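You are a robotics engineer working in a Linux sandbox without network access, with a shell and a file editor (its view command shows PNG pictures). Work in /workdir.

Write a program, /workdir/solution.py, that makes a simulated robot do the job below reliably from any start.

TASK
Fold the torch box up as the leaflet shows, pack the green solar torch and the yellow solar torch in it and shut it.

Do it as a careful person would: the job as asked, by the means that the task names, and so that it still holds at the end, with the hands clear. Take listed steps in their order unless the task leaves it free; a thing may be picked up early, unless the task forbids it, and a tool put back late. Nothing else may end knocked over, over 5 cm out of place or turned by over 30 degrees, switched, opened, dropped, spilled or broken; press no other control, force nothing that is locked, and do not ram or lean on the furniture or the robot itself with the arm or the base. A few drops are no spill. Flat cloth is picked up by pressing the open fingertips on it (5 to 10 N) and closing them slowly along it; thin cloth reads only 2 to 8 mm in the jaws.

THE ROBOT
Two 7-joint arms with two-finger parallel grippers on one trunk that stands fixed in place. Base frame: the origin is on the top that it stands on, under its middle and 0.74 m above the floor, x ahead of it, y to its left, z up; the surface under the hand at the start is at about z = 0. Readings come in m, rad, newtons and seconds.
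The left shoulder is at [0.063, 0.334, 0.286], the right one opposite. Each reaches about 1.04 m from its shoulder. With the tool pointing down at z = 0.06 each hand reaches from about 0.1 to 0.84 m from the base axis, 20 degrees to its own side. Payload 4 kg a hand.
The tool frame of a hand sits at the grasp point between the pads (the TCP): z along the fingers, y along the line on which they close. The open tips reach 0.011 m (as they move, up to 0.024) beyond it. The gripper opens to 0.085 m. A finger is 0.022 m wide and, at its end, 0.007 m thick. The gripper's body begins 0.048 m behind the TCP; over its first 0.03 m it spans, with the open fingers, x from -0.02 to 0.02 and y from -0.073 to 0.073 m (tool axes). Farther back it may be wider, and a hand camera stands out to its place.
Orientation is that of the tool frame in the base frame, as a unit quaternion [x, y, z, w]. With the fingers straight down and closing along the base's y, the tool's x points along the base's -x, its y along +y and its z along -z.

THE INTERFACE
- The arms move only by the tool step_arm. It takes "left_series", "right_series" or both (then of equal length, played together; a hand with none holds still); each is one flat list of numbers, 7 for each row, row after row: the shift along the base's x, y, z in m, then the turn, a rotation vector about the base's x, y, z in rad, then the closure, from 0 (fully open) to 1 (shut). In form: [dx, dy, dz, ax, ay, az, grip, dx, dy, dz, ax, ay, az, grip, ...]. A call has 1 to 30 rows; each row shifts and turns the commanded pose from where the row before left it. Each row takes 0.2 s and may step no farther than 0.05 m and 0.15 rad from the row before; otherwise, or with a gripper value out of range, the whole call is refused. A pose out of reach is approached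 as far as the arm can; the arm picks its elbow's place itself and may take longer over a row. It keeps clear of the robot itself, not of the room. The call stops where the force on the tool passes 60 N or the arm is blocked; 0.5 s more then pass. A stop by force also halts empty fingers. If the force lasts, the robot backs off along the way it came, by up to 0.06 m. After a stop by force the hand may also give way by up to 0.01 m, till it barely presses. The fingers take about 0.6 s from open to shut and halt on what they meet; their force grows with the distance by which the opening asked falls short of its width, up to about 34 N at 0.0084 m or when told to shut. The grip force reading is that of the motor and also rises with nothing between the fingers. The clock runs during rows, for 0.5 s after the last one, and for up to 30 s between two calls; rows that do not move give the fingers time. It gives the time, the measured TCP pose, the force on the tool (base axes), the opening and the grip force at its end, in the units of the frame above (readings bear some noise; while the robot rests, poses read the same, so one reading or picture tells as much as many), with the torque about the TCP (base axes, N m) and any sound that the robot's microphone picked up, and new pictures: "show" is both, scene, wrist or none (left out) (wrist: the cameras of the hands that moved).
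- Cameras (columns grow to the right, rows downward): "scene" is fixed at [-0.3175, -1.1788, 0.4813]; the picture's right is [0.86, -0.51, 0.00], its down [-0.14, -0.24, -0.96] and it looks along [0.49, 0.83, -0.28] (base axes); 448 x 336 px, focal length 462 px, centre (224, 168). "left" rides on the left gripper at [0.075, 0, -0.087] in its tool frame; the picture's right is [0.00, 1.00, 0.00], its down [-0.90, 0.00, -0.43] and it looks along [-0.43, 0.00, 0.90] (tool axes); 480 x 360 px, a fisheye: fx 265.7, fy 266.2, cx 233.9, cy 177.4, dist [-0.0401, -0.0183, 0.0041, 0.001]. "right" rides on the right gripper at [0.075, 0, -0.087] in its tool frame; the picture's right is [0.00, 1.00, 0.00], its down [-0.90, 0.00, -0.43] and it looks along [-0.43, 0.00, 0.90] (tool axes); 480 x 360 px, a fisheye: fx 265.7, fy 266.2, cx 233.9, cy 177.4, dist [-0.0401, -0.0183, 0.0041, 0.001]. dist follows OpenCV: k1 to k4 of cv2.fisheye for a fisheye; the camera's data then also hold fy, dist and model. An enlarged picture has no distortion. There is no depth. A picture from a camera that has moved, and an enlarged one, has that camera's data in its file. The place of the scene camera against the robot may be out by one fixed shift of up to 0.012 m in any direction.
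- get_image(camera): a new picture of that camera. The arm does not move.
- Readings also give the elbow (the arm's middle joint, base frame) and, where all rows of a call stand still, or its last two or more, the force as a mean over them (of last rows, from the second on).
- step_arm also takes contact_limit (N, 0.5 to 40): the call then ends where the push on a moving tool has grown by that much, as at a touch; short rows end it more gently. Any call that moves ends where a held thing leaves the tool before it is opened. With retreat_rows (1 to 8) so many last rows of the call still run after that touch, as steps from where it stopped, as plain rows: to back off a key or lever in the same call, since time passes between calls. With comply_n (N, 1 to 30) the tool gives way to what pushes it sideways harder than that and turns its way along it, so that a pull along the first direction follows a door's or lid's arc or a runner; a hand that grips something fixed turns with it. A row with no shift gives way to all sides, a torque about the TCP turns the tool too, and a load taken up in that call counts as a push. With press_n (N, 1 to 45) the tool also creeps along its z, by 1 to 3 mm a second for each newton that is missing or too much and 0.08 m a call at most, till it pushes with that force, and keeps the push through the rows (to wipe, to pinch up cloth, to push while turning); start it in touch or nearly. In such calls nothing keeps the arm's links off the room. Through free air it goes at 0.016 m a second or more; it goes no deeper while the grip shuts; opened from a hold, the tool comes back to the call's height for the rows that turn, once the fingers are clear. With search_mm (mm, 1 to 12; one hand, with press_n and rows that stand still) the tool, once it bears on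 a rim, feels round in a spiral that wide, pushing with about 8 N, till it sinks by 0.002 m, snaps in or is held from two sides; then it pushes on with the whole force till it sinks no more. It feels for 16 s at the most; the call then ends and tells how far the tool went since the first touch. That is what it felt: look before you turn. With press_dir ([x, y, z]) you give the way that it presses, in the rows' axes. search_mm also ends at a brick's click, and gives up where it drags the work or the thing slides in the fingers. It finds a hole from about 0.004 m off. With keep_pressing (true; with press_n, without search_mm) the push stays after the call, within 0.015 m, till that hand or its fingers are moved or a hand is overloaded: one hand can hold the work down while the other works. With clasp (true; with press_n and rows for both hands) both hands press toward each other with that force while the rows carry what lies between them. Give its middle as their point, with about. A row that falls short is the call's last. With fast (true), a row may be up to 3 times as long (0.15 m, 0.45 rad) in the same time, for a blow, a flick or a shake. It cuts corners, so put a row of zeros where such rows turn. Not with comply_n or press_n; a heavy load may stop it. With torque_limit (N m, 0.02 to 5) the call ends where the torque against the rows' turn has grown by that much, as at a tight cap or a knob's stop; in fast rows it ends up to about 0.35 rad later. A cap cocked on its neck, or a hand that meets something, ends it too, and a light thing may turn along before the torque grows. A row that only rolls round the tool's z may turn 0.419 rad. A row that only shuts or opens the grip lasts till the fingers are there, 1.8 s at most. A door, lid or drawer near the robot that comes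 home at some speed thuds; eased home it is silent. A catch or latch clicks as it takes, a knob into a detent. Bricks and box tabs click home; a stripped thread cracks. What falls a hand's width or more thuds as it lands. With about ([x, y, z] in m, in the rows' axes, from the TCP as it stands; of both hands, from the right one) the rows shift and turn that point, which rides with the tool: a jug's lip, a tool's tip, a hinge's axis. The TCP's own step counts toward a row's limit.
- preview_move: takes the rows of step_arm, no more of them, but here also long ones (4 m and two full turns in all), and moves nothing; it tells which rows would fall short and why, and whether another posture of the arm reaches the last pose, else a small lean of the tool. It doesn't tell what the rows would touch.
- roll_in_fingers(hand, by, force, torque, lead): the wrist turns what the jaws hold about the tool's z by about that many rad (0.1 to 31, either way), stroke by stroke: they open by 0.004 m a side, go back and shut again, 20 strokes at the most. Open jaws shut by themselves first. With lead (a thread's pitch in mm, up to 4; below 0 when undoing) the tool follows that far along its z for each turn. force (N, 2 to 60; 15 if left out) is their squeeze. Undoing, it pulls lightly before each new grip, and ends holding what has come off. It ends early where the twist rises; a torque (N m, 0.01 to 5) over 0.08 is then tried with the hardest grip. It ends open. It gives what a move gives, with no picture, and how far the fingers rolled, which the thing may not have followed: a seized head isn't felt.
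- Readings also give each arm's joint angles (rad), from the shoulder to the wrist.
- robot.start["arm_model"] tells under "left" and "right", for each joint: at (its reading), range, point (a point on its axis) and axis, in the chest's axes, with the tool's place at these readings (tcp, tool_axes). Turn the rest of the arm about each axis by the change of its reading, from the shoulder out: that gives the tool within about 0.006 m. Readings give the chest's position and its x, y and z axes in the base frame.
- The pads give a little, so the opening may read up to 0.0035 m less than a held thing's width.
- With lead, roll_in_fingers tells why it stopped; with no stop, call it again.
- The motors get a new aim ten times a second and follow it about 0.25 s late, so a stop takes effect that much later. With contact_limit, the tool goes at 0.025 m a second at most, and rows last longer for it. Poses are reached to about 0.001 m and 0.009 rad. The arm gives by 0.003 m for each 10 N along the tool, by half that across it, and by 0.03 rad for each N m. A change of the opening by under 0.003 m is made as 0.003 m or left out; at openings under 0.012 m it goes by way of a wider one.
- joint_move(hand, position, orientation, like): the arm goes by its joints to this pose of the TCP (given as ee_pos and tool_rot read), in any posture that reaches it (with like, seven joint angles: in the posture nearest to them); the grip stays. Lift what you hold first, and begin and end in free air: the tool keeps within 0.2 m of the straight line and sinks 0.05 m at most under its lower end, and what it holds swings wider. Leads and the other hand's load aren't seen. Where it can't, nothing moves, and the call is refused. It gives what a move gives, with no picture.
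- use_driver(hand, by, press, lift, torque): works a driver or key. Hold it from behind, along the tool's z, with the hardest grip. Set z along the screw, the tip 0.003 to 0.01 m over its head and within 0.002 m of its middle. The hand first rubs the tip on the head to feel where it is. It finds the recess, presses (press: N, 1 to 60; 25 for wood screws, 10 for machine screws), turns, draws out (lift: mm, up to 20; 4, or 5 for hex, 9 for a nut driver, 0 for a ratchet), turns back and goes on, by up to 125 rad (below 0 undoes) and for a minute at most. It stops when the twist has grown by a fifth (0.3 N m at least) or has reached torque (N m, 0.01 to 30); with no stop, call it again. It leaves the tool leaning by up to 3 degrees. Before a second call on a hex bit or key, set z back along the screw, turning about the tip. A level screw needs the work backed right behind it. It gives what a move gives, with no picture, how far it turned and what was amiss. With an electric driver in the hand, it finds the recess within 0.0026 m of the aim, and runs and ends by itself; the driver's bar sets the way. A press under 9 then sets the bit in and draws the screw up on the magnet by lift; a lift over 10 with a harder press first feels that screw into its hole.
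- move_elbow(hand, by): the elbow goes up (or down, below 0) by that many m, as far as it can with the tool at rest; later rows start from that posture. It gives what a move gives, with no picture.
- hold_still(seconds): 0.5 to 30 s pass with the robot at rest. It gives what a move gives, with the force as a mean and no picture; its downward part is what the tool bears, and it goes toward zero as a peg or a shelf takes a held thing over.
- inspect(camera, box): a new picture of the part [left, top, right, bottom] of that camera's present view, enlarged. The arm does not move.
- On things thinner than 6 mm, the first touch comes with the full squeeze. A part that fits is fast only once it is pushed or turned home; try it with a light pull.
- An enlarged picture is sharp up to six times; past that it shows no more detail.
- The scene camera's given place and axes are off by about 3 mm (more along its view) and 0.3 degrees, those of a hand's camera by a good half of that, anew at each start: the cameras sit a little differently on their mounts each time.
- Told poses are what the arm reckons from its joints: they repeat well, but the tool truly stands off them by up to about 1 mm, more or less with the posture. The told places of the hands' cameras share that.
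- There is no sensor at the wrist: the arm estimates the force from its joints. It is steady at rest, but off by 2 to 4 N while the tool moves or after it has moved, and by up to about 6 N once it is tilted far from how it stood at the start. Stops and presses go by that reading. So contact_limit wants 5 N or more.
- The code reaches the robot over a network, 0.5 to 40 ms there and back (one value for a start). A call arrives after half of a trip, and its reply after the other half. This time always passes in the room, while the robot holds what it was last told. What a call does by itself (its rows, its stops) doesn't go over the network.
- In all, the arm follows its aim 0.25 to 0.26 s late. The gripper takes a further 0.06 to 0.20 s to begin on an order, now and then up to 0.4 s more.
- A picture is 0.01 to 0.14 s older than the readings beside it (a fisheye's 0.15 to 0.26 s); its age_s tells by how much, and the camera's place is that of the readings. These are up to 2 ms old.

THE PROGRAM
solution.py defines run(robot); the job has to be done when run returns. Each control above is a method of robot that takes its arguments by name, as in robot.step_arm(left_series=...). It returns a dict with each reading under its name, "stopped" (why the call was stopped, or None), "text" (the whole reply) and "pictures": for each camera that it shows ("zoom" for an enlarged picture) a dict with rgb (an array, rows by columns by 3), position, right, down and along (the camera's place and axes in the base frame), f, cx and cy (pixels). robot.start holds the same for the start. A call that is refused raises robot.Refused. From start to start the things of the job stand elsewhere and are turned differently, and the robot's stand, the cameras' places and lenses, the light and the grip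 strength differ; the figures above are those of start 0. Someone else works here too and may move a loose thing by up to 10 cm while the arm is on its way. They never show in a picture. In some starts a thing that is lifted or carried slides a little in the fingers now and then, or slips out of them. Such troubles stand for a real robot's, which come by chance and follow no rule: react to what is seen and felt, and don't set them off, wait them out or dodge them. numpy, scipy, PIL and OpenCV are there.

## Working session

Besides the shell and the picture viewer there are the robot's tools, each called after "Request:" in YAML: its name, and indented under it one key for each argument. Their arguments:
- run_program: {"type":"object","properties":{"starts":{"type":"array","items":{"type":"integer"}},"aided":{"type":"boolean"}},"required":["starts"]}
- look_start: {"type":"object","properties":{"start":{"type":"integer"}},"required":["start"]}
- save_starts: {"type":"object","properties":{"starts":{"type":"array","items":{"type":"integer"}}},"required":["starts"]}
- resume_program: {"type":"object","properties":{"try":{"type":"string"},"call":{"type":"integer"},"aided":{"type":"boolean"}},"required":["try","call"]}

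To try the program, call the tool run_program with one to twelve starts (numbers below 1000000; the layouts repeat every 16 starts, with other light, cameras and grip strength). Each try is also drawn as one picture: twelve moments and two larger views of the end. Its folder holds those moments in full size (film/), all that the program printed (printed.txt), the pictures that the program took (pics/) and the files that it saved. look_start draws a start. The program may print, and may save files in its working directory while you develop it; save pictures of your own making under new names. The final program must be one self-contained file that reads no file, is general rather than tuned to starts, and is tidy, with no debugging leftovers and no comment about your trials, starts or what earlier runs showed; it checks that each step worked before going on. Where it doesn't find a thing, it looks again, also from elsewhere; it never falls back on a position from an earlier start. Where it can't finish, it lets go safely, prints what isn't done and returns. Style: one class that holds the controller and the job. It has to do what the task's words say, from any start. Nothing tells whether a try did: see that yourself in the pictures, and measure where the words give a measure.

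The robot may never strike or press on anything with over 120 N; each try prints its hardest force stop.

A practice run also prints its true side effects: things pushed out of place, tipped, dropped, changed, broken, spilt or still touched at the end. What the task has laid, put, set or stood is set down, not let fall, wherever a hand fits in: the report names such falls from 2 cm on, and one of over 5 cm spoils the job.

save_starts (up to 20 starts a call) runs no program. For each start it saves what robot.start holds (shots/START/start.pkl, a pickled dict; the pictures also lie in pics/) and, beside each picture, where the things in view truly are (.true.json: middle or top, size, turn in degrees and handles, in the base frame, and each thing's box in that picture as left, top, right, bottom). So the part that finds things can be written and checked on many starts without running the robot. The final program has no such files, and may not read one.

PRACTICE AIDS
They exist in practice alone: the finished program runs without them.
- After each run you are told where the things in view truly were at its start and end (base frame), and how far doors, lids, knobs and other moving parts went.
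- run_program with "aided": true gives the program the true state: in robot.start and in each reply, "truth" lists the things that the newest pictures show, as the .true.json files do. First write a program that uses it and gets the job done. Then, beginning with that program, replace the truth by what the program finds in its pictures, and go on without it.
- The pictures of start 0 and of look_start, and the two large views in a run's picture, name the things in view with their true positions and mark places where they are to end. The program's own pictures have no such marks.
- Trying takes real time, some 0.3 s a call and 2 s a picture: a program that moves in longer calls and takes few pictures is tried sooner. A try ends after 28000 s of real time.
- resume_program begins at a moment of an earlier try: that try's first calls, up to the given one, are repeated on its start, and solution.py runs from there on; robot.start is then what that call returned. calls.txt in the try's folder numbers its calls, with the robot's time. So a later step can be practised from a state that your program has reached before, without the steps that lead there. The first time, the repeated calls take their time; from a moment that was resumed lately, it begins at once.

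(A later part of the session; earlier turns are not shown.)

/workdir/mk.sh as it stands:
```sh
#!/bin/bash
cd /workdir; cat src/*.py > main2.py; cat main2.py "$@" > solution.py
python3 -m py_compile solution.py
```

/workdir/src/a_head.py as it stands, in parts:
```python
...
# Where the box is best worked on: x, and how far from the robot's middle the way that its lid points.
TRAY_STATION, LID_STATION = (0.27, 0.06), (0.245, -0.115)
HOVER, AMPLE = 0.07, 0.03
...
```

```bash
cd /workdir; sed -n 1,270p src/e_steps.py
```

```text
    # ------------------------------------------------------------------ handling the card

    def approach(self, hand, key, grip):
        """Bring a hand to hover over a key while the other one is at home."""
        self.go_home(other(hand))
        self.travel(hand, key[0] + HOVER * UP, key[1], grip)
        self.check_box(hand)

    def pin(self, plan):
        """Hold the card down with the shut fingertips of the hand that does not fold; its lag tells how hard."""
        hand = other(plan.hand)
        self.approach(hand, plan.pin, 1.0)
        self.lower(hand, (plan.pin[0] + 0.006 * UP, None))
        lag = -0.005
        for _ in range(4):
            self.shift(hand, (lag - 0.0065) * UP, step=0.004)
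            lag = self.pose(hand)[0][2] - self.aim[hand][0][2]
            if lag > 0.0052:
                return
        raise Trouble("the card is not pinned")

    def unpin(self, plan):
        self.shift(other(plan.hand), 0.025 * UP, step=0.012)

    def pinch(self, hand, key):
        self.approach(hand, key, 0.55)
        self.nip(hand, key)

    def nip(self, hand, key):
        self.lower(hand, key[:2])
        self.take_hold(hand, "card", 0.75, 0.9, 1.0)

    def drag(self, plan):
        """Take a side between the fingers and slide the box to a new place."""
        hand, (keys, pose) = plan.hand, plan.stroke
        self.pinch(hand, keys[0])
        self.outcomes = [pose]
        self.move(hand, [(p + 0.001 * UP, axes) for p, axes, _ in keys] + [keys[-1][:2]], step=0.015, swing=0.05)
        self.box, self.outcomes = {**self.box, **pose}, [{}]
        self.release(hand, 0.65)
        self.shift(hand, 0.05 * UP, step=0.02)
        self.see_box()

    @staticmethod
    def leading(point, inward, camera):
        """The key that puts the leading edge of the shut fingertips at the point."""
        axes = downward(camera)
        return point - axes @ [np.sign(camera @ inward) * PAD_HALF, 0, TIP], axes, 1.0

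    def prying_stroke(self, hinge, outward, length, camera, angle=38):
        """Push on the edge of a flat panel, carry it a little way up by friction and let it go.

        None if the finger would catch the table's edge instead."""
        def key(degrees, radius):
            return self.leading(hinge + radius * raised(outward, degrees) - depth * UP, -outward, camera)

        margin = self.support(hinge + length * outward)
        if -0.012 < margin < 0.018:
            return None
        depth = 0.0015 if margin > 0 else 0.003
        return ([key(0, length + 0.008)], [key(a, length - 0.003) for a in np.linspace(0, angle, 9)],
                [key(angle, length + 0.012), key(0.7 * angle, length + 0.012), key(14, length + 0.012)])

    def pry_up(self, hand, approach, lift, release):
        """Play a prying stroke, fitted to where the finger feels the edge. Returns the edge's offset."""
        inward = unit(lift[0][0] - approach[-1][0])
        self.travel(hand, approach[0][0] + 0.01 * UP, *approach[0][1:])
        self.move(hand, approach, step=0.006)
        for extra in (-0.002, 0.0, 0.002, 0.004, 0.006):
            self.move(hand, [(lift[0][0] + extra * inward, None)], step=0.003)
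            lag = (self.aim[hand][0] - self.pose(hand)[0]) @ inward
            if lag > 0.0021:
                break
        else:
            raise Trouble("the finger does not feel the edge of the card")
        offset = (extra + 0.003 - lag) * inward
        self.move(hand, shifted(lift, offset + 0.0004 * self.attempt * inward), step=0.008)
        self.wait(3)
        self.move(hand, shifted(release, offset), step=0.015)
        return offset

    def get_under(self, plan, pry, keys, lifted):
        """Pin the card and bring the finger to the first key, prying the panel up unless it is lifted already."""
        if not lifted:
            return shifted(keys, self.pry_up(plan.hand, *pry))
        self.travel(plan.hand, keys[0][0] + 0.01 * UP, *keys[0][1:])
        return keys

    def folding_stroke(self, hinge, outward, length, angle, camera):
        """Come under the lifted edge, walk the panel upright, then fold it over by its back."""
        points = [hinge + (length + 0.01) * outward + 0.003 * UP]
        for a in [*np.arange(16, 90, 7.0), *np.arange(90, angle, 10.0), angle]:
            back = hinge + CARD / 2 * raised(outward, a - 90)
            points.append(back + length * raised(outward, a) - 0.001 * outward - (0.015 + back[2]) * UP if a < 90
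                          else back + (length - 0.016) * raised(outward, a) + CARD / 2 * UP)
        return [self.leading(point, -outward, camera) for point in points]

    def fold_over(self, panel, hinges, way, length, angle, spots, favourite, outcome):
        """Crease a panel that lies on the table so far that it springs back to where it is wanted.

        hinges are (cost, u, v) on its crease; way is the direction in u and v in which it lies."""
        def strokes():
            outward, found = way[0] * self.across + way[1] * self.along, []
            for (cost, u, v), facing in itertools.product(hinges, (1, -1)):
                pry = self.prying_stroke(self.at(u, v), outward, length, facing * outward)
                fold = self.folding_stroke(self.at(u, v), outward, length, angle, facing * outward)
                found += [(cost, sum(pry, []) + fold, (pry, fold, outward))] if pry else []
            return found

        plan = self.prepare(strokes, lambda: self.pins(spots), [{panel: a} for a in np.linspace(0, angle, 13)], favourite)
        hand, (pry, fold, outward) = plan.hand, plan.stroke
        self.pin(plan)
        self.outcomes = [outcome] + [{panel: a} for a in (1, 20, 35, 50, 65, 78, 104)]
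        fold = self.get_under(plan, pry, fold, self.angle(panel) > 18)
        self.move(hand, fold, step=0.01)
        self.wait(7)
        back = fold[:-int(angle / 20) - 2:-1]
        self.move(hand, back + [(back[-1][0] + 0.015 * outward, None)], step=0.015)
        self.shift(hand, 0.04 * UP)
        self.unpin(plan)
        self.see_box()

    # ------------------------------------------------------------------ the leaflet's steps

    def raise_side(self, side):
        name = SIDES[side]
        hinges = [(0.02 * abs(v), side * SIDE_U, v) for v in (0, -0.035, 0.035, -0.068, 0.068)]
        spots = [(0.02 * abs(v) + 0.02 * abs(u), -side * u, v) for u in (0.0, 0.025, 0.05, -0.015) for v in (0, -0.06, 0.06)]
        self.fold_over(f"{name} side", hinges, (side, 0), WALL, 163 if self.angle(f"{name} side") > 70 else 160, spots,
                       TRAY_STATION, {f"{name} side": 92, f"{name} front ear": -30, f"{name} back ear": -30})

    def fold_ear(self, side, end):
        """Take an ear between the fingers and turn it about its crease into the box."""
        def strokes():
            hinge = self.side_point(side, end * EAR_V, 0.046 + TIP)
            ways = [np.cos(a) * end * self.along - np.sin(a) * side * self.across
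                    for a in np.radians(np.linspace(self.angle(ear), 153, 21))]
            options = [[(hinge + 0.042 * way, downward(facing * way), 0.55 if way is ways[0] else 1.0) for way in ways]
                       for facing in (1, -1)]
            return [(0.0, keys, keys) for keys in options]

        ear = f"{SIDES[side]} {ENDS[end]} ear"
        _, hand, keys, _, _ = self.prepare(strokes, None, [{ear: a} for a in range(0, 150, 30)], TRAY_STATION)
        self.pinch(hand, keys[0])
        self.outcomes = [{ear: a} for a in (87, -30, -10, 10)]
        self.move(hand, keys[1:])
        self.wait(7)
        self.move(hand, keys[:12:-1])
        self.release(hand, 0.75)
        self.shift(hand, 0.04 * UP, step=0.02)
        self.see_box()

    def front_point(self, u, root, roll, reach):
        """A point on the outer face of the inner wall, for given angles of the front wall and of the roll."""
        def way(degrees):
            return raised(-self.along, degrees)

        return (self.at(u, -END_V, CARD / 2) + WALL * way(root) + 0.005 * way(root + roll / 2)
                + reach * way(root + roll) + CARD / 2 * way(root + roll - 90))

    def front_stroke(self, u, first, second, sway):
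        """Lift the far edge of the inner wall, push the front wall upright, then roll the wall over."""
        def swayed(axes, part=1.0):
            return turn(np.cross(UP, self.far * self.across), sway * part) @ axes

        def nose(point, lean=0.0, under=0.0):
            axes = swayed(downward(first * self.along, lean, -self.along), (lean / 30) ** 2)
            return point - axes @ [first * PAD_HALF, 0, TIP - under], axes, 1.0

        def fork(point, lean, opening, offset):
            axes = swayed(downward(second * self.across, lean, -self.along))
            ahead = np.sign(axes[:, 1] @ self.along) * axes[:, 1]
            return point - offset * ahead - tip_reach(opening) * axes[:, 2], axes, 1 - opening / OPENING

        pry = self.prying_stroke(self.at(u, -END_V), -self.along, FRONT, first * self.along, 52)
        lift = [nose(self.at(u, -END_V - FRONT - 0.01, 0.005))]
        lift += [nose(self.front_point(u, root, roll, 0.063), lean, under) for root, roll, lean, under in
                 ((12, 2, 5, 0.023), (17, 6, 18, 0.022), (22, 10, 30, 0.023), (28, 14, 30, 0.026), (35, 16, 30, 0.028))]
        lift += [nose(self.front_point(u, root, 18, 0.037), 30) for root in (45, 55, 65, 75, 85, 90)]
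        roll = [fork(self.front_point(u, 90, roll, 0.037), 30, opening, opening / 2 + PAD_THICK)
                for roll, opening in ((30, 0), (35, 0.02), (45, 0.045), (58, 0.045), (70, 0.045))]
        roll += [fork(self.at(u, -END_V - CARD / 2, z), lean, opening, -opening / 2) for z, lean, opening in
                 ((0.054, 30, 0.045), (0.052, 15, 0.045), (0.046, 0, 0.045), (0.032, 0, 0.04),
                  (0.024, 0, 0.032), (0.02, 0, 0.026), (0.021, 0, 0.02), (0.023, 0, 0.012))]
        if self.angle("inner wall") > 40:
            return [], [], [fork(self.at(u, -END_V - out, z), 30, 0.07, -0.035) for out, z in ((0.06, 0.04), (0.002, 0.05))] + roll[5:]
        return pry, lift, roll

    def lock_tabs(self, hand):
        """Close the fingers lightly on the double wall, easing it up, then push it down till its tabs click."""
        for inward, opening in ((0.0025, 0.003), (0.0, 0.003), (0.0, 0.0), (0.0, 0.0)):
            if self.width(hand) > 0.009:
                self.move(hand, [(self.aim[hand][0] + 0.002 * UP - inward * self.along, None, 1 - opening / OPENING)], rest=2)
        for opening in (0.003,) * 6 + (0.0015,) * 2:
            if not self.clicks and self.width(hand) < 0.009:
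                self.move(hand, [(self.aim[hand][0] - 0.003 * UP, None, 1 - opening / OPENING)], step=0.002, rest=1)
        self.set_grip(hand, 0.7)

    def roll_front_wall(self):
        def strokes():
            found = []
            for u, first, second, sway in itertools.product((0, 0.02, -0.02), (1, -1), (1, -1), (0, 12)):
                pry, lift, roll = self.front_stroke(u, first, second, sway)
                if pry is not None:
                    found.append((0.05 * abs(u) + 0.0004 * sway, sum(pry, []) + lift + roll, (pry, lift, roll)))
            return found

        def state(root, roll):
            return {"front wall": root, "wall top": roll / 2, "inner wall": roll / 2}

        spots = [(0.02 * v, u, v) for u in (0, -0.03, 0.03) for v in (0.02, 0.04, 0.055)]
        states = [state(a, 0) for a in range(15, 90, 15)] + [state(90, a) for a in range(30, 181, 15)]
        plan = self.prepare(strokes, lambda: self.pins(spots), states, TRAY_STATION)
        hand, (pry, lift, roll) = plan.hand, plan.stroke
        self.pin(plan)
        self.outcomes = [state(90, 180)] + [state(*pair) for pair in itertools.product((1, 15, 30, 45, 55), (0, 30, 60, 90, 110))]
        self.clicks = 0
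        keys = self.get_under(plan, pry, lift + roll, self.angle("front wall") > 12)
        if lift:
            self.move(hand, keys[:len(lift)], step=0.008, swing=0.07)
            self.wait(3)
        self.move(hand, keys[len(lift):], step=0.012, swing=0.1, rest=1)
        self.lock_tabs(hand)
        self.shift(hand, 0.075 * UP, step=0.02)
        self.unpin(plan)
        self.see_box()

    def fold_flap(self):
        hinges = [(0.02 * abs(u), u, FLAP_V) for u in (0, -0.035, 0.035, -0.07, 0.07)]
        spots = [(0.0, u, v) for u in (0, -0.04, 0.04, -0.08, 0.08) for v in (0.17, 0.19)]
        self.fold_over("flap", hinges, (0, 1), FLAP, 100, spots, LID_STATION, {"flap": 57})

    def fold_wing(self, side):
        wing = f"{SIDES[side]} wing"
        hinges = [(0.0, side * WING_U, v) for v in (0.228, 0.245, 0.262)]
        spots = [(0.0, -side * u, v) for u in (0, 0.03, 0.06) for v in (0.17, 0.21, 0.25)]
        self.fold_over(wing, hinges, (side, 0), WING, 160 if self.angle(wing) > 70 else 157, spots, LID_STATION, {wing: 92})

    def lid_point(self, u, angles, reach):
        """A point on the outer face of the last panel, for angles of the back wall, the lid and the flap."""
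        lengths = (WALL, LID)[:len(angles) - 1] + (reach,)
        return (self.at(u, END_V, CARD / 2) + CARD / 2 * raised(self.along, sum(angles) - 90)
                + sum(length * raised(self.along, a) for length, a in zip(lengths, np.cumsum(angles))))

    def lid_stroke(self, u, facing, sway, slope):
        """Come under the end of the lid and stand the back wall up with it; bend the lid over; tuck the flap in; press."""
        def key(angles, reach, lean=0.0, under=0.0, edge=1.0):
            axes = (turn(np.cross(UP, self.far * self.across), sway * max(lean, 0) / 30)
                    @ downward(facing * self.along, lean, self.along))
            return self.lid_point(u, angles, reach) - axes @ [-facing * edge * PAD_HALF, 0, TIP - under], axes, 1.0

        low = [angles for angles in ((2, 9), (8, 12), (13, 14), (19, 14), (26, 14), (33, 14))
               if sum(angles) > self.angle("back wall") + self.angle("lid") - 12 or angles[0] > 15]
        upright = [key(low[0], LID + 0.045, slope, 0.014)]
        upright += [key(angles, LID, slope, min(0.013 + 0.0005 * angles[0], 0.022)) for angles in low]
        upright += [key((back, 14), LID, 30, 0.022) for back in (40, 46)]
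        upright += [key(angles, reach, lean) for angles, reach, lean in
                    (((54, 14), 0.135, 30), ((62, 14), 0.13, 30), ((66, 15), 0.1, 30), ((70, 16), 0.07, 30),
                     ((80, 18), 0.07, 27), ((90, 20), 0.07, 18))]
        over = [key((90, 32), 0.07, 8)]
        over += [key((90, lid), reach) for lid, reach in ((42, 0.075), (52, 0.09), (60, 0.11), (62, 0.13), (62, LID))]
        tuck = [key((90, 62), LID, edge=-1.0)]
        tuck += [key((89, 62, 66), depth, edge=-1.0) for depth in (0.012, 0.024, 0.036)]
        tuck += [key(angles, 0.036, lean, edge=-1.0) for angles, lean in
                 (((88, 63, 76), 0), ((87, 64, 86), -5), ((86, 65, 96), -10), ((86, 66, 105), -15),
                  ((86, 71, 104), -15), ((86, 76, 102), -15), ((86, 76, 85), -15))]
        tuck += [key((86, 70), LID + 0.02, -10, edge=-1.0), key((86, 66), LID, edge=0.0)]
        return upright, over, tuck, [key((87, lid), LID - 0.018) for lid in (68, 76, 82, 88, 93.5)]

    def lid_strokes(self, slopes):
```

```bash
cd /workdir; sed -n 271,510p src/e_steps.py
```

```text
        for u, facing, sway, slope in itertools.product((0, 0.04, -0.04, 0.07), (1, -1), (0, 15), slopes):
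            yield 0.05 * abs(u) + 0.0003 * sway - 0.0002 * (slope - 30), facing, self.lid_stroke(self.far * u, facing, sway, slope)

    def tilting_stroke(self, side, facing, lean):
        """Take a standing wing between the fingers and tilt the lid up by it, about the crease of the back wall."""
        tool = downward(np.array([0, facing, 0]), lean, np.array([0, 1, 0]))
        u = WING_U + 0.047 * np.cos(np.radians(self.angle(f"{SIDES[side]} wing")))
        point = [side * u, 0.243, WING - 0.024] - TIP * tool[:, 2]
        frames = [card_frames({**self.box, "back wall": a})["lid"] for a in np.linspace(self.angle("back wall"), 50, 9)]
        return [(origin + axes @ point, axes @ tool, 1.0 if i else 0.55) for i, (axes, origin) in enumerate(frames)]

    def raise_back_wall(self):
        def strokes():
            tilts = [(0.0002 * (lean - 25), facing, self.tilting_stroke(side, facing, lean) if flat else [])
                     for side, facing, lean in itertools.product(SIDES, (1, -1), (25, 35))]
            return [(cost + extra, tilt + upright, (tilt, upright))
                    for cost, facing, (upright, *_) in self.lid_strokes([30]) for extra, alike, tilt in tilts if alike == facing]

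        flat = self.angle("back wall") + self.angle("lid") < 14
        spots = [(0.0, u, v) for u in (0, -0.04, 0.04) for v in (-0.005, -0.02, -0.035, -0.05)]
        states = [{"back wall": a, "lid": 14} for a in range(0, 91, 15)] + [{"back wall": 90, "lid": 22}]
        plan = self.prepare(strokes, lambda: self.pins(spots), states, LID_STATION)
        hand, (tilt, upright) = plan.hand, plan.stroke
        self.pin(plan)
        self.outcomes = [{"back wall": back, "lid": lid} for back, lid in ((35, 7), (0, 0), (18, 1), (50, 10))]
        if tilt:
            self.travel(hand, tilt[0][0] + HOVER * UP, *tilt[0][1:])
            self.nip(hand, tilt[0])
            self.move(hand, tilt[1:], step=0.015)
            self.wait(5)
            self.move(hand, tilt[:2:-1], step=0.015)
            self.release(hand, 0.7)
            self.shift(hand, 0.05 * UP, step=0.02)
            self.box["back wall"] = 20
        self.travel(hand, *upright[0])
        self.move(hand, upright, step=0.015, swing=0.1)
        self.wait(7)
        self.move(hand, upright[:-12:-1], step=0.025)
        self.shift(hand, 0.05 * self.along)
        self.unpin(plan)
        self.see_box()

    def shut_lid(self):
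        """One hand brings the lid over and tucks the flap in; the other keeps the box from sliding away from it."""
        def strokes():
            return [(cost, sum(parts, []), parts) for cost, _, parts in self.lid_strokes([30, 18])]

        states = [{"back wall": a, "lid": 14} for a in (50, 70)] + [{"back wall": 90, "lid": a} for a in (20, 45, 70)]
        plan = self.prepare(strokes, self.backstops, states, LID_STATION, joins=0.5)
        hand, (upright, over, tuck, press) = plan.hand, plan.stroke
        self.approach(hand, upright[0], 1.0)
        self.lower(hand, upright[0])
        self.outcomes = [{"back wall": back, "lid": lid, "flap": flap} for back, lid, flap in
                         ((88, 92, 88), (88, 80, 80), (85, 65, 60), (60, 55, 60), (45, 45, 60), (39, 33, 60), (35, 8, 57))]
        self.move(hand, upright + over, step=0.012, swing=0.1)
        self.box.update({"back wall": 90, "lid": 62})
        self.travel(other(hand), *plan.pin)
        self.move(hand, tuck, step=0.008, swing=0.1)
        self.lower(hand, *press)
        self.wait(7)
        self.shift(hand, 0.03 * UP, step=0.005)
        self.shift(other(hand), 0.02 * self.along + 0.01 * UP, step=0.01)
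        self.wait(5)
        self.see_box()

    # ------------------------------------------------------------------ the torches

    @staticmethod
    def grasp(torch, facing, lean):
        spin = turn(UP, torch["yaw"])
        return place(torch) + spin @ TORCH_GRIP, downward(facing * spin[:, 0], lean, spin[:, 0])

    def plan_carry(self, torch, places, leans):
        """The best way to take a torch by its body to one of the places (cost, torch)."""
        around = self.things()
        around = cKDTree(around[(around[:, 2] > 0.012) & (cKDTree(torch_points(torch)).query(around)[0] > 1e-6)])
        strokes = []
        for facing, lean in itertools.product((1, -1), leans):
            start = *self.grasp(torch, facing, lean), 0.3
            if clearance(self.shape(HANDS[0], [start])[0][0, ARM_BALLS:], around) > -0.008:
                strokes += [(cost + 0.0003 * abs(lean), [start, (*self.grasp(goal, facing, lean), 0.4)], (facing, lean, goal))
                            for cost, goal in places]
        return self.share(sorted(strokes, key=lambda stroke: stroke[0]), chained=False)

    def carry(self, torch, plan, floor):
        hand, (facing, lean, goal) = plan.hand, plan.stroke
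        position, axes = self.grasp(torch, facing, lean)
        self.go_home(other(hand))
        self.travel(hand, position + HOVER * UP, axes, 0.15)
        views = [self.view(hand)]
        seen = settle(views, "torch", torch_faces, [torch], 0.008, 0.0005)
        share, pixels = agreement(views, "torch", torch_faces(seen))
        if share < 0.85 or pixels < 1500 or np.linalg.norm(place(seen) - place(torch)) > 0.025:
            raise Trouble("the torch is not where it was")
        torch.update(seen)
        position, axes = self.grasp(torch, facing, lean)
        self.lower(hand, (position + 0.05 * UP, axes, 0.25), (position, None))
        load = (torch_points(torch)[::3] - position) @ axes
        self.take_hold(hand, (position, axes, load), 0.35, 0.5, 1.0)
        if not 0.028 < self.width(hand) < 0.05:
            raise Trouble("the torch is not between the fingers")
        torch["held"] = True
        self.shift(hand, 0.02 * UP, step=0.01)
        position, axes = self.grasp(goal, facing, lean)
        self.set_down(hand, position + floor * UP, axes, load)
        torch.update(goal, held=False)

    def set_down(self, hand, position, axes, load):
        self.travel(hand, position + 0.09 * UP, axes, load=load)
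        if self.width(hand) < 0.025:
            raise Trouble("the torch has slipped out")
        self.move(hand, [(position, None)], contact_limit=8)
        if self.pose(hand)[0][2] > position[2] + 0.02:
            raise Trouble("the torch does not go down")
        self.release(hand, 0.38)
        self.shift(hand, HOVER * UP, step=0.02)

    def park(self, torch, keep_clear=np.zeros((0, 4))):
        """Lay a torch aside, clear of the given balls and, if it can be, of where the box is yet to go."""
        rolled = {"front wall": 90, "wall top": 90, "inner wall": 90}
        stations = [{}, self.station(TRAY_STATION), {**self.station(LID_STATION), **rolled}]
        cards = [covering(card_faces({**self.box, **station}), 3) for station in stations[::2 if self.angle("inner wall") == 90 else 1]]
        corridor = cKDTree(np.vstack([a + part * (b - a) for a, b in zip(cards, cards[1:]) for part in np.linspace(0, 1, 5)]))
        grid = np.array(list(itertools.product(np.arange(-0.2, 0.6, 0.02), np.arange(-0.8, 0.81, 0.02), range(0, 180, 45))))
        half = 0.06 * np.array([heading(yaw) for yaw in grid[:, 2]])
        middles = grid * [1, 1, 0] + 0.025 * UP
        bodies = balls(middles - half, middles + half, 0.03, 4)
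        second = [torch_points(t) for t in self.torches if t is not torch]
        free = ((self.support(bodies).min(1) > 0.04) & (gap(bodies, self.fixtures()) > 0.02)
                & (clearance(bodies, cKDTree(np.vstack([*second, self.leaflet.data * [1, 1, 0]]))) > 0.04)
                & (clearance(bodies, cKDTree(np.vstack([cards[0], keep_clear[keep_clear[:, 3] == 0, :3]]))) > 0.025)
                & (gap(bodies, np.vstack([keep_clear[keep_clear[:, 3] > 0], self.post])) > 0.02))
        reach = np.min([np.linalg.norm(middles - shoulder * [1, 1, 0], axis=1) for shoulder in self.shoulder.values()], axis=0)
        costs = (0.3 * np.maximum(0.08 - clearance(bodies, corridor), 0) + 0.2 * np.maximum(0.08 - self.support(bodies).min(1), 0)
                 + 0.3 * np.maximum(0.28 - reach, 0) + 0.1 * np.maximum(0.15 - grid[:, 0], 0)
                 + 0.015 * np.linalg.norm(middles - place(torch), axis=1))
        places = [(costs[i], {"x": grid[i, 0], "y": grid[i, 1], "yaw": grid[i, 2] + flip})
                  for i in np.flatnonzero(free)[np.argsort(costs[free])][:240:2] for flip in (0, 180)]
        plan = self.plan_carry(torch, places, (0, 15, -15, 30, -30))
        if plan is None:
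            raise Trouble("there is no place to lay a torch aside")
        self.carry(torch, plan, 0.0)
        self.see_box()

    def pack(self):
        """Lay the next torch in the box, across it; the second one goes head to tail with the first."""
        torch, v, turns = self.torches[0], -0.019, (0, 180)
        for first_v, first_turn in self.packed:
            v, turns = 0.044 if first_v < 0.012 else -0.019, [180 * (abs(first_turn) < 90)]
        places = [(0.0, {"x": self.at(0, v)[0], "y": self.at(0, v)[1], "yaw": self.box["yaw"] + spin}) for spin in turns]
        plan = self.plan_carry(torch, places, (0, 15, -15))
        if plan is None:
            self.park(torch)
            return self.pack()
        self.carry(torch, plan, CARD)
        views = self.see_box()
        torch.update(settle(views, "torch", torch_faces, [torch], 0.004, 0.001))
        if agreement(views, "torch", torch_faces(torch))[0] < 0.75:
            raise Trouble("the torch does not lie in the box")
        self.packed.append((v, wrap(torch["yaw"] - self.box["yaw"])))
        self.torches.pop(0)

    # ------------------------------------------------------------------ the job

    def let_go(self):
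        """Put back what is carried, open the fingers that hold something and take both hands away."""
        for hand in HANDS:
            self.aim[hand] = self.pose(hand)
            with contextlib.suppress(Trouble):
                if isinstance(self.holding[hand], tuple) and self.width(hand) > 0.025:
                    self.set_down(hand, *self.holding[hand])
            with contextlib.suppress(Trouble):
                if self.holding[hand] or self.width(hand) > 0.002:
                    self.holding[hand] = None
                    self.release(hand, max(1 - (self.width(hand) + 0.016) / OPENING, 0))
                if self.pose(hand)[0][2] < 0.15:
                    self.shift(hand, 0.04 * UP, step=0.01)
        for torch in self.torches:
            torch["held"] = False
        for hand in HANDS:
            self.go_home(hand)

    def insist(self, what, finished, step):
        """Do a step till it is seen to be finished; after trouble, let go and look at everything anew."""
        self.wary, troubled = True, False
        for self.attempt in range(6):
            try:
                if troubled:
                    self.let_go()
                    self.see_box()
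                    if self.torches:
                        self.see_torches()
                    troubled = False
                if not finished():
                    step()
                if finished():
                    return
            except Trouble as trouble:
                print(f"While trying to {what}: {trouble}.")
                troubled = True
        raise Trouble(f"the robot could not {what}")

    def steps(self):
        """The job in its order: what a step is for, how to tell that it is finished, and the step."""
        def stands(panel, least):
            return lambda: self.angle(panel) >= least

        sides = self.far, -self.far
        for side in sides:
            yield f"raise the {SIDES[side]} side", stands(f"{SIDES[side]} side", 87), functools.partial(self.raise_side, side)
        for end, side in itertools.product((1, -1), sides):
            ear = f"{SIDES[side]} {ENDS[end]} ear"
            yield f"fold the {ear} in", stands(ear, 45), functools.partial(self.fold_ear, side, end)
        yield "roll the front wall into its slots", lambda: self.angle("inner wall") == 90 and self.clicks, self.roll_front_wall
        yield "crease the flap", stands("flap", 48), self.fold_flap
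        for side in sides:
            yield f"crease the {SIDES[side]} wing", stands(f"{SIDES[side]} wing", 86), functools.partial(self.fold_wing, side)
        yield "raise the back wall", lambda: self.angle("back wall") + self.angle("lid") > 30, self.raise_back_wall
        yield "pack the first torch", lambda: len(self.packed) > 0, self.pack
        yield "pack the second torch", lambda: len(self.packed) > 1, self.pack
        yield "shut the lid", lambda: self.angle("back wall") + self.angle("lid") > 172, self.shut_lid

    def work(self):
        try:
            self.unwind()
            self.survey()
            for step in self.steps():
                self.insist(*step)
            print("The box is folded, packed and shut.")
        except Trouble as trouble:
            print(f"Not done: {trouble}, and the steps after that are left.")
        with contextlib.suppress(Trouble):
            self.let_go()


def run(robot):
    TorchPacker(robot).work()
```

```bash
cd /workdir; cat dev/w.py; cat lg.sh; cat res.sh; cat dev/x.py; cat dev/sim.py; cat dev/off.py; ls runs | tail -12
```

```text
# ---------------------------------------------------------------- dev wrapper
import pickle, time, base64, traceback
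np.set_printoptions(precision=3, suppress=True, linewidth=200)
STATE = None
def log(*a):
    with open('log.txt', 'a') as f: print(*a, file=f)
def short(n): return ''.join(w[0] for w in n.split()) if ' ' in n else n
class Dev(TorchPacker):
    n = 0; maxf = 0
    def call(self, name, **a):
        try: r = super().call(name, **a)
        finally: self.n += 1
        if r.get('truth'):
            self.fresh = {t['name'].replace('torch box ', '').replace('lid ', ''): t for t in r['truth']}
        if name == 'step_arm':
            f = max(np.linalg.norm(self.force(h)) for h in HANDS); self.maxf = max(self.maxf, f)
            if r['stopped']: log('   [%d] stop:' % self.n, r['stopped'][:110])
        for l in r['text'].split('\n'):
            if l.startswith('heard'): log('   [%d]' % self.n, l)
        return r
    def compare(self):
        T = getattr(self, 'fresh', {}); out = []
        if 'torch box' in T:
            b = T['torch box']; out.append('err(%.1f,%.1f,%.1f) tilt %s' % (1000 * (self.box['x'] - b['centre'][0]), 1000 * (self.box['y'] - b['centre'][1]), wrap(self.box['yaw'] - b['yaw']), b.get('tilt')))
        last = getattr(self, 'last', {}); self.last = dict(last)
        for p in panels():
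            pair = (round(self.angle(p)), round(T[p]['now']) if p in T and 'now' in T[p] else None); o = last.get(p, (0, 0))
            if abs(pair[0] - o[0]) > 1 or (pair[1] is not None and abs(pair[1] - (o[1] or 0)) > 1): out.append('%s=%s/%s' % (short(p), *pair)); self.last[p] = pair
        return '(%.3f,%.3f,%.1f) ' % (self.box['x'], self.box['y'], self.box['yaw']) + ' '.join(out)
    def see_box(self):
        v = super().see_box(); log('  #%d see%d' % (self.n, len(v)), self.compare(), 'ag %.3f F%.0f' % (agreement(v, 'card', card_faces(self.box))[0], self.maxf)); self.maxf = 0; return v
    def survey(self):
        super().survey(); log('#%d survey' % self.n, self.compare(), 'table', np.array(list(self.table.values())), 'torches', [np.array(list(t.values())) for t in self.torches], 'leaflet', self.leaflet.data[[0, 43]][:, :2].ravel() if self.leaflet.n else None)
    def see_torches(self):
        super().see_torches(); log('  #%d torches' % self.n, [np.array([t['x'], t['y'], t['yaw']]) for t in self.torches], self.packed)
    def pin(self, plan):
        super().pin(plan); h = other(plan.hand); self.pinnote = 'pin %.0fN lean %.0f' % (self.force(h)[2], np.degrees(np.arccos(-plan.pin[1][2, 2])))
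        if self.force(h)[2] < 11: log('   [%d]' % self.n, self.pinnote)
    def prepare(self, *a, **k):
        p = super().prepare(*a, **k); self.note = '%s%.0f' % (p.hand[0], p.room * 1000); return p
    def take_hold(self, hand, what, *g):
        super().take_hold(hand, what, *g)
        if isinstance(what, tuple):
            T = getattr(self, 'fresh', {}); t = min((t for k, t in T.items() if 'solar torch' in k), key=lambda t: np.linalg.norm(t['centre'] - what[0]), default=None)
            log('  #%d grasp %s w=%.1f' % (self.n, hand, 1000 * self.width(hand)), what[0], t and 'local err %s' % ((what[0] - t['centre']) @ turn(UP, t['yaw'] + 90) * 1000 - [-14, 0, 5]).round(1))
    def insist(self, what, finished, step):
        if finished(): return
        state = {k: v for k, v in self.__dict__.items() if k not in ('robot', 'reading', 'fresh')}
        pickle.dump(state, open('state_%d.pkl' % self.n, 'wb')); n0 = self.n; self.note = ''
        try: super().insist(what, finished, step)
        finally: log('%d-%d %s: %s tries %d t=%.0f' % (n0, self.n, what, self.note, self.attempt + 1, self.reading['time']))
        if what == globals().get('STOP'): raise Trouble('stop')
_print = print
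def print(*a, **k):
    if 'file' not in k: log('!!', *a)
    _print(*a, **k)
def run(robot):
    if STATE:
        j = Dev.__new__(Dev); j.__dict__.update(pickle.loads(base64.b64decode(STATE))); j.robot, j.reading = robot, robot.start
        j.unwind = j.survey = lambda: None
        insist = j.insist
        def first(*a):
            j.__dict__.pop('unwind', 0); j.__dict__.pop('survey', 0); j.__dict__.pop('insist', 0); insist(*a)
        j.insist = first
    else: j = Dev(robot)
    try: j.work()
    except Exception: log(traceback.format_exc()); raise
#!/bin/bash
# lg.sh PREFIX: condensed logs (steps that needed retries, troubles, stops, the end)
for d in /workdir/runs/$1*; do echo "== $(basename $d)"; python3 - $d/log.txt <<'PY'
import sys,re
L=open(sys.argv[1]).read().split('\n'); buf=[]; short=[]
for l in L:
    m=re.match(r'(\d+)-(\d+) (.*): (\S*) ?tries (\d+) t=(\d+)',l)
    if l.startswith('#') and 'survey' in l: print(l[:200]); continue
    if not m: buf.append(l); continue
    F=max([int(x) for b in buf for x in re.findall(r' F(\d+)',b)]+[0])
    err=max([max(abs(float(x)) for x in e) for b in buf for e in re.findall(r'err\((\S+?),(\S+?),(\S+?)\)',b)]+[0])
    odd=int(m[5])>1 or F>32 or err>4 or any('!!' in b or 'thud' in b or 'passed' in b or 'see2' in b or 'see3' in b for b in buf) or 'shut' in m[3]
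    if odd:
        if short: print('  ok:',' '.join(short)); short=[]
        for b in buf: print(b[:170])
        print(l)
    else: short.append('%s:%s/F%d'%(m[1],m[4],F))
    buf=[]
if short: print('  ok:',' '.join(short))
for b in buf:
    if b: print(b[:170])
PY
done
#!/bin/bash
# res.sh RUN CALL [extra.py]: build a solution that resumes from the saved state
python3 -c "
import base64;print('STATE = %r'%base64.b64encode(open('/workdir/runs/$1/state_$2.pkl','rb').read()).decode())" > /tmp/state.py
/workdir/mk.sh dev/w.py /tmp/state.py "${@:3}"
def resume(robot, n0):
    j = Dev.__new__(Dev); j.__dict__.update(pickle.loads(base64.b64decode(STATE))); j.robot, j.reading = robot, robot.start
    j.n = n0; j.aim = {h: j.pose(h) for h in HANDS}; j.grip = {h: 1.0 if j.width(h) < 0.003 else 1 - j.width(h) / OPENING for h in HANDS}
    j.attempt = 0
    return j
def st(j, tag, names, hand, cams=('scene',)):
    F, w, g, p = j.force(hand).round(0), 1000 * j.width(hand), j.reading[hand + '_grasp_force'], j.pose(hand)[0]
    T = {}
    for c in cams: j.call('get_image', camera=c); T.update(getattr(j, 'fresh', {}))
    _print('#%d' % j.n, tag, [T[n].get('now') if n in T else None for n in names], 'loc', ((p - place(j.box)) @ turn(UP, j.box['yaw']) * 1000).round(1), 'F', F, 'w %.1f g %.1f' % (w, g), 'clicks', j.clicks)
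    return T
def true_box(j, cam='scene'):
    j.call('get_image', camera=cam); b = j.fresh['torch box']
    j.box.update(x=b['centre'][0], y=b['centre'][1], yaw=b['yaw'])
    for p in panels():
        if p in j.fresh and 'now' in j.fresh[p]: j.box[p] = j.fresh[p]['now']
def trace(j, names, every=2, cams=('scene',), limit=0.02, least=4):
    move = j.move
    def traced(hand, keys, step=0.04, **k):
        if len(keys) < least or step > limit: return move(hand, keys, step=step, **k)
        for i in range(0, len(keys), every):
            r = move(hand, keys[i:i + every], step=step, **k); T = st(j, 'k%d' % (i + every - 1), names, hand, cams)
            b = T.get('torch box')
            if b:
                d = ((np.array(b['centre']) - place(j.box)) @ turn(UP, j.box['yaw']) * 1000).round()
                if np.linalg.norm(d[:2]) > 2.5 or b.get('tilt'): _print('       box', d, round(wrap(b['yaw'] - j.box['yaw'])), b.get('tilt'))
            if r: return r
        return False
    j.move = traced
"""kinematic dry run of the whole job: python3 dev/sim.py 0 1 2 ..."""
import pickle, sys, time
sys.path.insert(0,'/workdir')
import main2 as M
from main2 import *
np.set_printoptions(precision=3, suppress=True, linewidth=200)
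M.settle=lambda views,kind,shape,starts,*a: dict(starts[0])
M.agreement=lambda *a:(1,1e5); M.overlap=M.strays=lambda *a:0; M.fit_card=lambda v,b,*a:(b,None)
W=pickle.load(open('/workdir/dev/worlds.pkl','rb'))
class Sim(TorchPacker):
    verbose=0
    def __init__(s,n,change=None):
        class R: start=pickle.load(open(f'/workdir/shots/{n}/start.pkl','rb'))
        super().__init__(R); s.reading=dict(s.reading); w=pickle.loads(pickle.dumps(W[n])); s.log=[]; s.t=0; s.low=1; s.n=n
        for h in HANDS:
            p=R.start['pictures'][h]; pos,ax=s.pose(h)
            s.camera[h]=dict(position=(p['position']-pos)@ax,axes=ax.T@np.column_stack([p['right'],p['down'],p['along']]),centre=np.array([p['cx'],p['cy']]),focal=np.array([p['f'],p['fy']]),dist=list(p['dist']))
            s.put(h,*s.home(h)); s.aim[h]=s.pose(h); s.grip[h]=1.0
        s.box,s.torches=w['box'],w['torches']
        if w['leaflet']: s.leaflet=cKDTree(covering(leaflet_faces(w['leaflet']),12)); s.table=dict(x=0.29,y={0:-0.147,14:-0.048}.get(n,-0.08),yaw=0)
        else: s.table=dict(x=w['x'][1]+0.008-0.349,y=s.box['y']-0.06,yaw=0)
        if not w['leaflet']: s.leaflet=cKDTree(covering(leaflet_faces(dict(x=s.table['x']-0.09,y=s.table['y']-0.03,yaw=90)),12))
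        if change: change(s)
    def put(s,h,p,a,g):
        s.reading.update({h+'_ee_pos':p,h+'_tool_rot':Rotation.from_matrix(a).as_quat(),h+'_grip_width':max((1-g)*OPENING,0.04*isinstance(s.holding[h],tuple)),h+'_elbow':s.posture(h,p,a)[0],h+'_ft_force':[0,0,15],h+'_joint angles':[0]*7})
    def call(s,name,**a):
        if name=='step_arm':
            for h in HANDS:
                for r in np.reshape(a.get(h+'_series',[]),(-1,7)):
                    assert np.linalg.norm(r[:3])<=0.05 and np.linalg.norm(r[3:6])<=0.15
                    p,ax=s.pose(h); k=(p+r[:3],Rotation.from_rotvec(r[3:6]).as_matrix()@ax,r[6]); s.put(h,*k); s.t+=0.2
                    f,sl=s.shape(h,[k]); s.low=min(s.low,sl[0],gap(f[0],s.standing(other(h))))
            s.t+=0.5
        return dict(stopped=None,text='')
    def view(s,h): return dict(hand=h,axes=s.pose(h)[1]@s.camera[h]['axes'])
    def see_torches(s): pass
    def pin(s,plan): h=other(plan.hand); s.approach(h,plan.pin,1.0); s.lower(h,plan.pin[:2])
    def pry_up(s,h,approach,lift,release):
        s.travel(h,approach[0][0]+0.01*UP,*approach[0][1:]); s.move(h,approach+lift+release); return np.zeros(3)
    def drag(s,plan): super().drag(plan); s.log.append('DRAG(%.3f,%.3f,%.0f)'%(s.box['x'],s.box['y'],wrap(s.box['yaw'])))
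    def carry(s,t,plan,fl): super().carry(t,plan,fl); s.log.append('%s%s(%.2f,%.2f)l%d'%('PACK' if fl else 'PARK',plan.hand[0],t['x'],t['y'],plan.stroke[1]))
    def prepare(s,*a,**k):
        p=super().prepare(*a,**k); s.log.append('%s%.0f'%(p.hand[0].upper(),p.room*1000)); return p
    def go(s):
        t=time.time()
        try:
            for st in s.steps():
                t0=time.time(); s.low=1
                st[2]() 
                if s.low<0.003: s.log.append('LOW%.0f'%(s.low*1000))
                if time.time()-t0>15: s.log.append('[%.0fs]'%(time.time()-t0))
        except Trouble as e: s.log.append('TROUBLE %s: %s'%(st[0],e))
        print(s.n,' '.join(s.log),'| sim %.0f s cpu %.0f s'%(s.t,time.time()-t),flush=True)
if __name__=='__main__':
    for n in sys.argv[1:]: Sim(int(n)).go()
import pickle, sys, time, json, os
sys.path.insert(0,'/workdir')
from main2 import *
np.set_printoptions(precision=3, suppress=True, linewidth=200)
def job(run, call):
    j = TorchPacker.__new__(TorchPacker); j.__dict__.update(pickle.load(open(f'/workdir/runs/{run}/state_{call}.pkl', 'rb'))); return j
def load(j, run, name):
    p = json.load(open(f'/workdir/runs/{run}/pics/{name}.json')); rgb = cv2.imread(f'/workdir/runs/{run}/pics/{name}.png')[..., ::-1]; hand = name.split('_')[1]
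    view = remounted({"hand": hand, "position": np.array(p["position"]), "dist": list(p["dist"]), "axes": np.column_stack([p["right"], p["down"], p["along"]]), "centre": np.array([p["cx"], p["cy"]]), "focal": np.array([p["f"], p["fy"]])}, j.mount[hand])
    cam = j.camera[hand]; axes = view['axes'] @ cam['axes'].T; pos = view['position'] - axes @ cam['position']
    own = j.shape(hand, [(pos, axes, 1.0)])[0][0]
    screen = np.vstack([np.vstack([j.fixtures(), own[:ARM_BALLS]]) + [0, 0, 0, 0.008], own[ARM_BALLS + 3:]])
    h, w = rgb.shape[:2]; pixels = np.stack(np.meshgrid(np.arange(0.5, w, 2), np.arange(0.5, h, 2)), axis=-1)
    covered = hidden(view["position"], rays(view, pixels), screen)
    return {**view, **colour_maps(rgb, covered.repeat(2, 0).repeat(2, 1)[:h, :w]), 'rgb': rgb}
def draw(view, faces, col=(255, 0, 0)):
    im = np.ascontiguousarray(view['rgb']).copy()
    for f in faces: cv2.polylines(im, [np.round(16 * project(view, f)).astype(np.int32)], True, col, 1, cv2.LINE_AA, 4)
    return im[..., ::-1]
045_start28
046_start28
047_start28
048_start28
049_start16
050_start17
050_start18
050_start19
050_start20
051_start18
052_start18
053_start20
```

```bash
cd /workdir; export OMP_NUM_THREADS=1 OPENBLAS_NUM_THREADS=1; ./mk.sh dev/w.py; sed 's/^if __name__.*/M.LID_STATION=(0.245,-0.145)\nif __name__=="__main__":/' dev/sim.py > dev/sim2.py; (timeout 500 python3 dev/sim.py 1 3 > /tmp/s1.txt 2>&1 &) ; timeout 500 python3 dev/sim2.py 1 3; sleep 5; cat /tmp/s1.txt
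```

```text
1 PARKr(0.30,-0.64)l0 R30 DRAG(0.270,-0.060,-180) L30 R30 L19 L30 R24 L23 R30 R30 DRAG(0.245,0.145,-180) L28 R16 PACKr(0.24,0.16)l0 PACKr(0.24,0.10)l0 L21 | sim 630 s cpu 25 s
3 PARKr(0.32,-0.46)l30 R30 PARKr(0.54,0.18)l0 DRAG(0.255,0.060,0) R30 L30 R12 R30 DRAG(0.270,0.060,0) L24 R23 L30 L30 DRAG(0.245,-0.145,0) R28 L19 PACKl(0.24,-0.16)l0 PACKr(0.24,-0.10)l0 R21 | sim 638 s cpu 34 s
1 PARKr(0.30,-0.64)l0 R30 DRAG(0.270,-0.060,-180) L30 R30 L19 L30 R24 L23 R30 R30 DRAG(0.245,0.115,-180) L30 R17 PACKr(0.24,0.13)l0 PACKr(0.24,0.07)l0 DRAG(0.245,0.145,-180) L21 | sim 645 s cpu 28 s
3 PARKr(0.32,-0.46)l30 R30 PARKr(0.54,0.18)l0 DRAG(0.255,0.060,0) R30 L30 R12 R30 DRAG(0.270,0.060,0) L24 R23 L30 L30 DRAG(0.245,-0.115,0) R30 L17 PACKl(0.24,-0.13)l0 PACKr(0.24,-0.07)l0 DRAG(0.245,-0.145,0) R21 | sim 669 s cpu 35 s
```

```bash
cd /workdir; sed -i 's/(0.27, 0.06), (0.245, -0.115)/(0.27, 0.06), (0.245, -0.145)/' src/a_head.py; grep -n "LID_STATION =" src/a_head.py; ./mk.sh dev/w.py; rm dev/sim2.py
```

```text
43:TRAY_STATION, LID_STATION = (0.27, 0.06), (0.245, -0.145)
```

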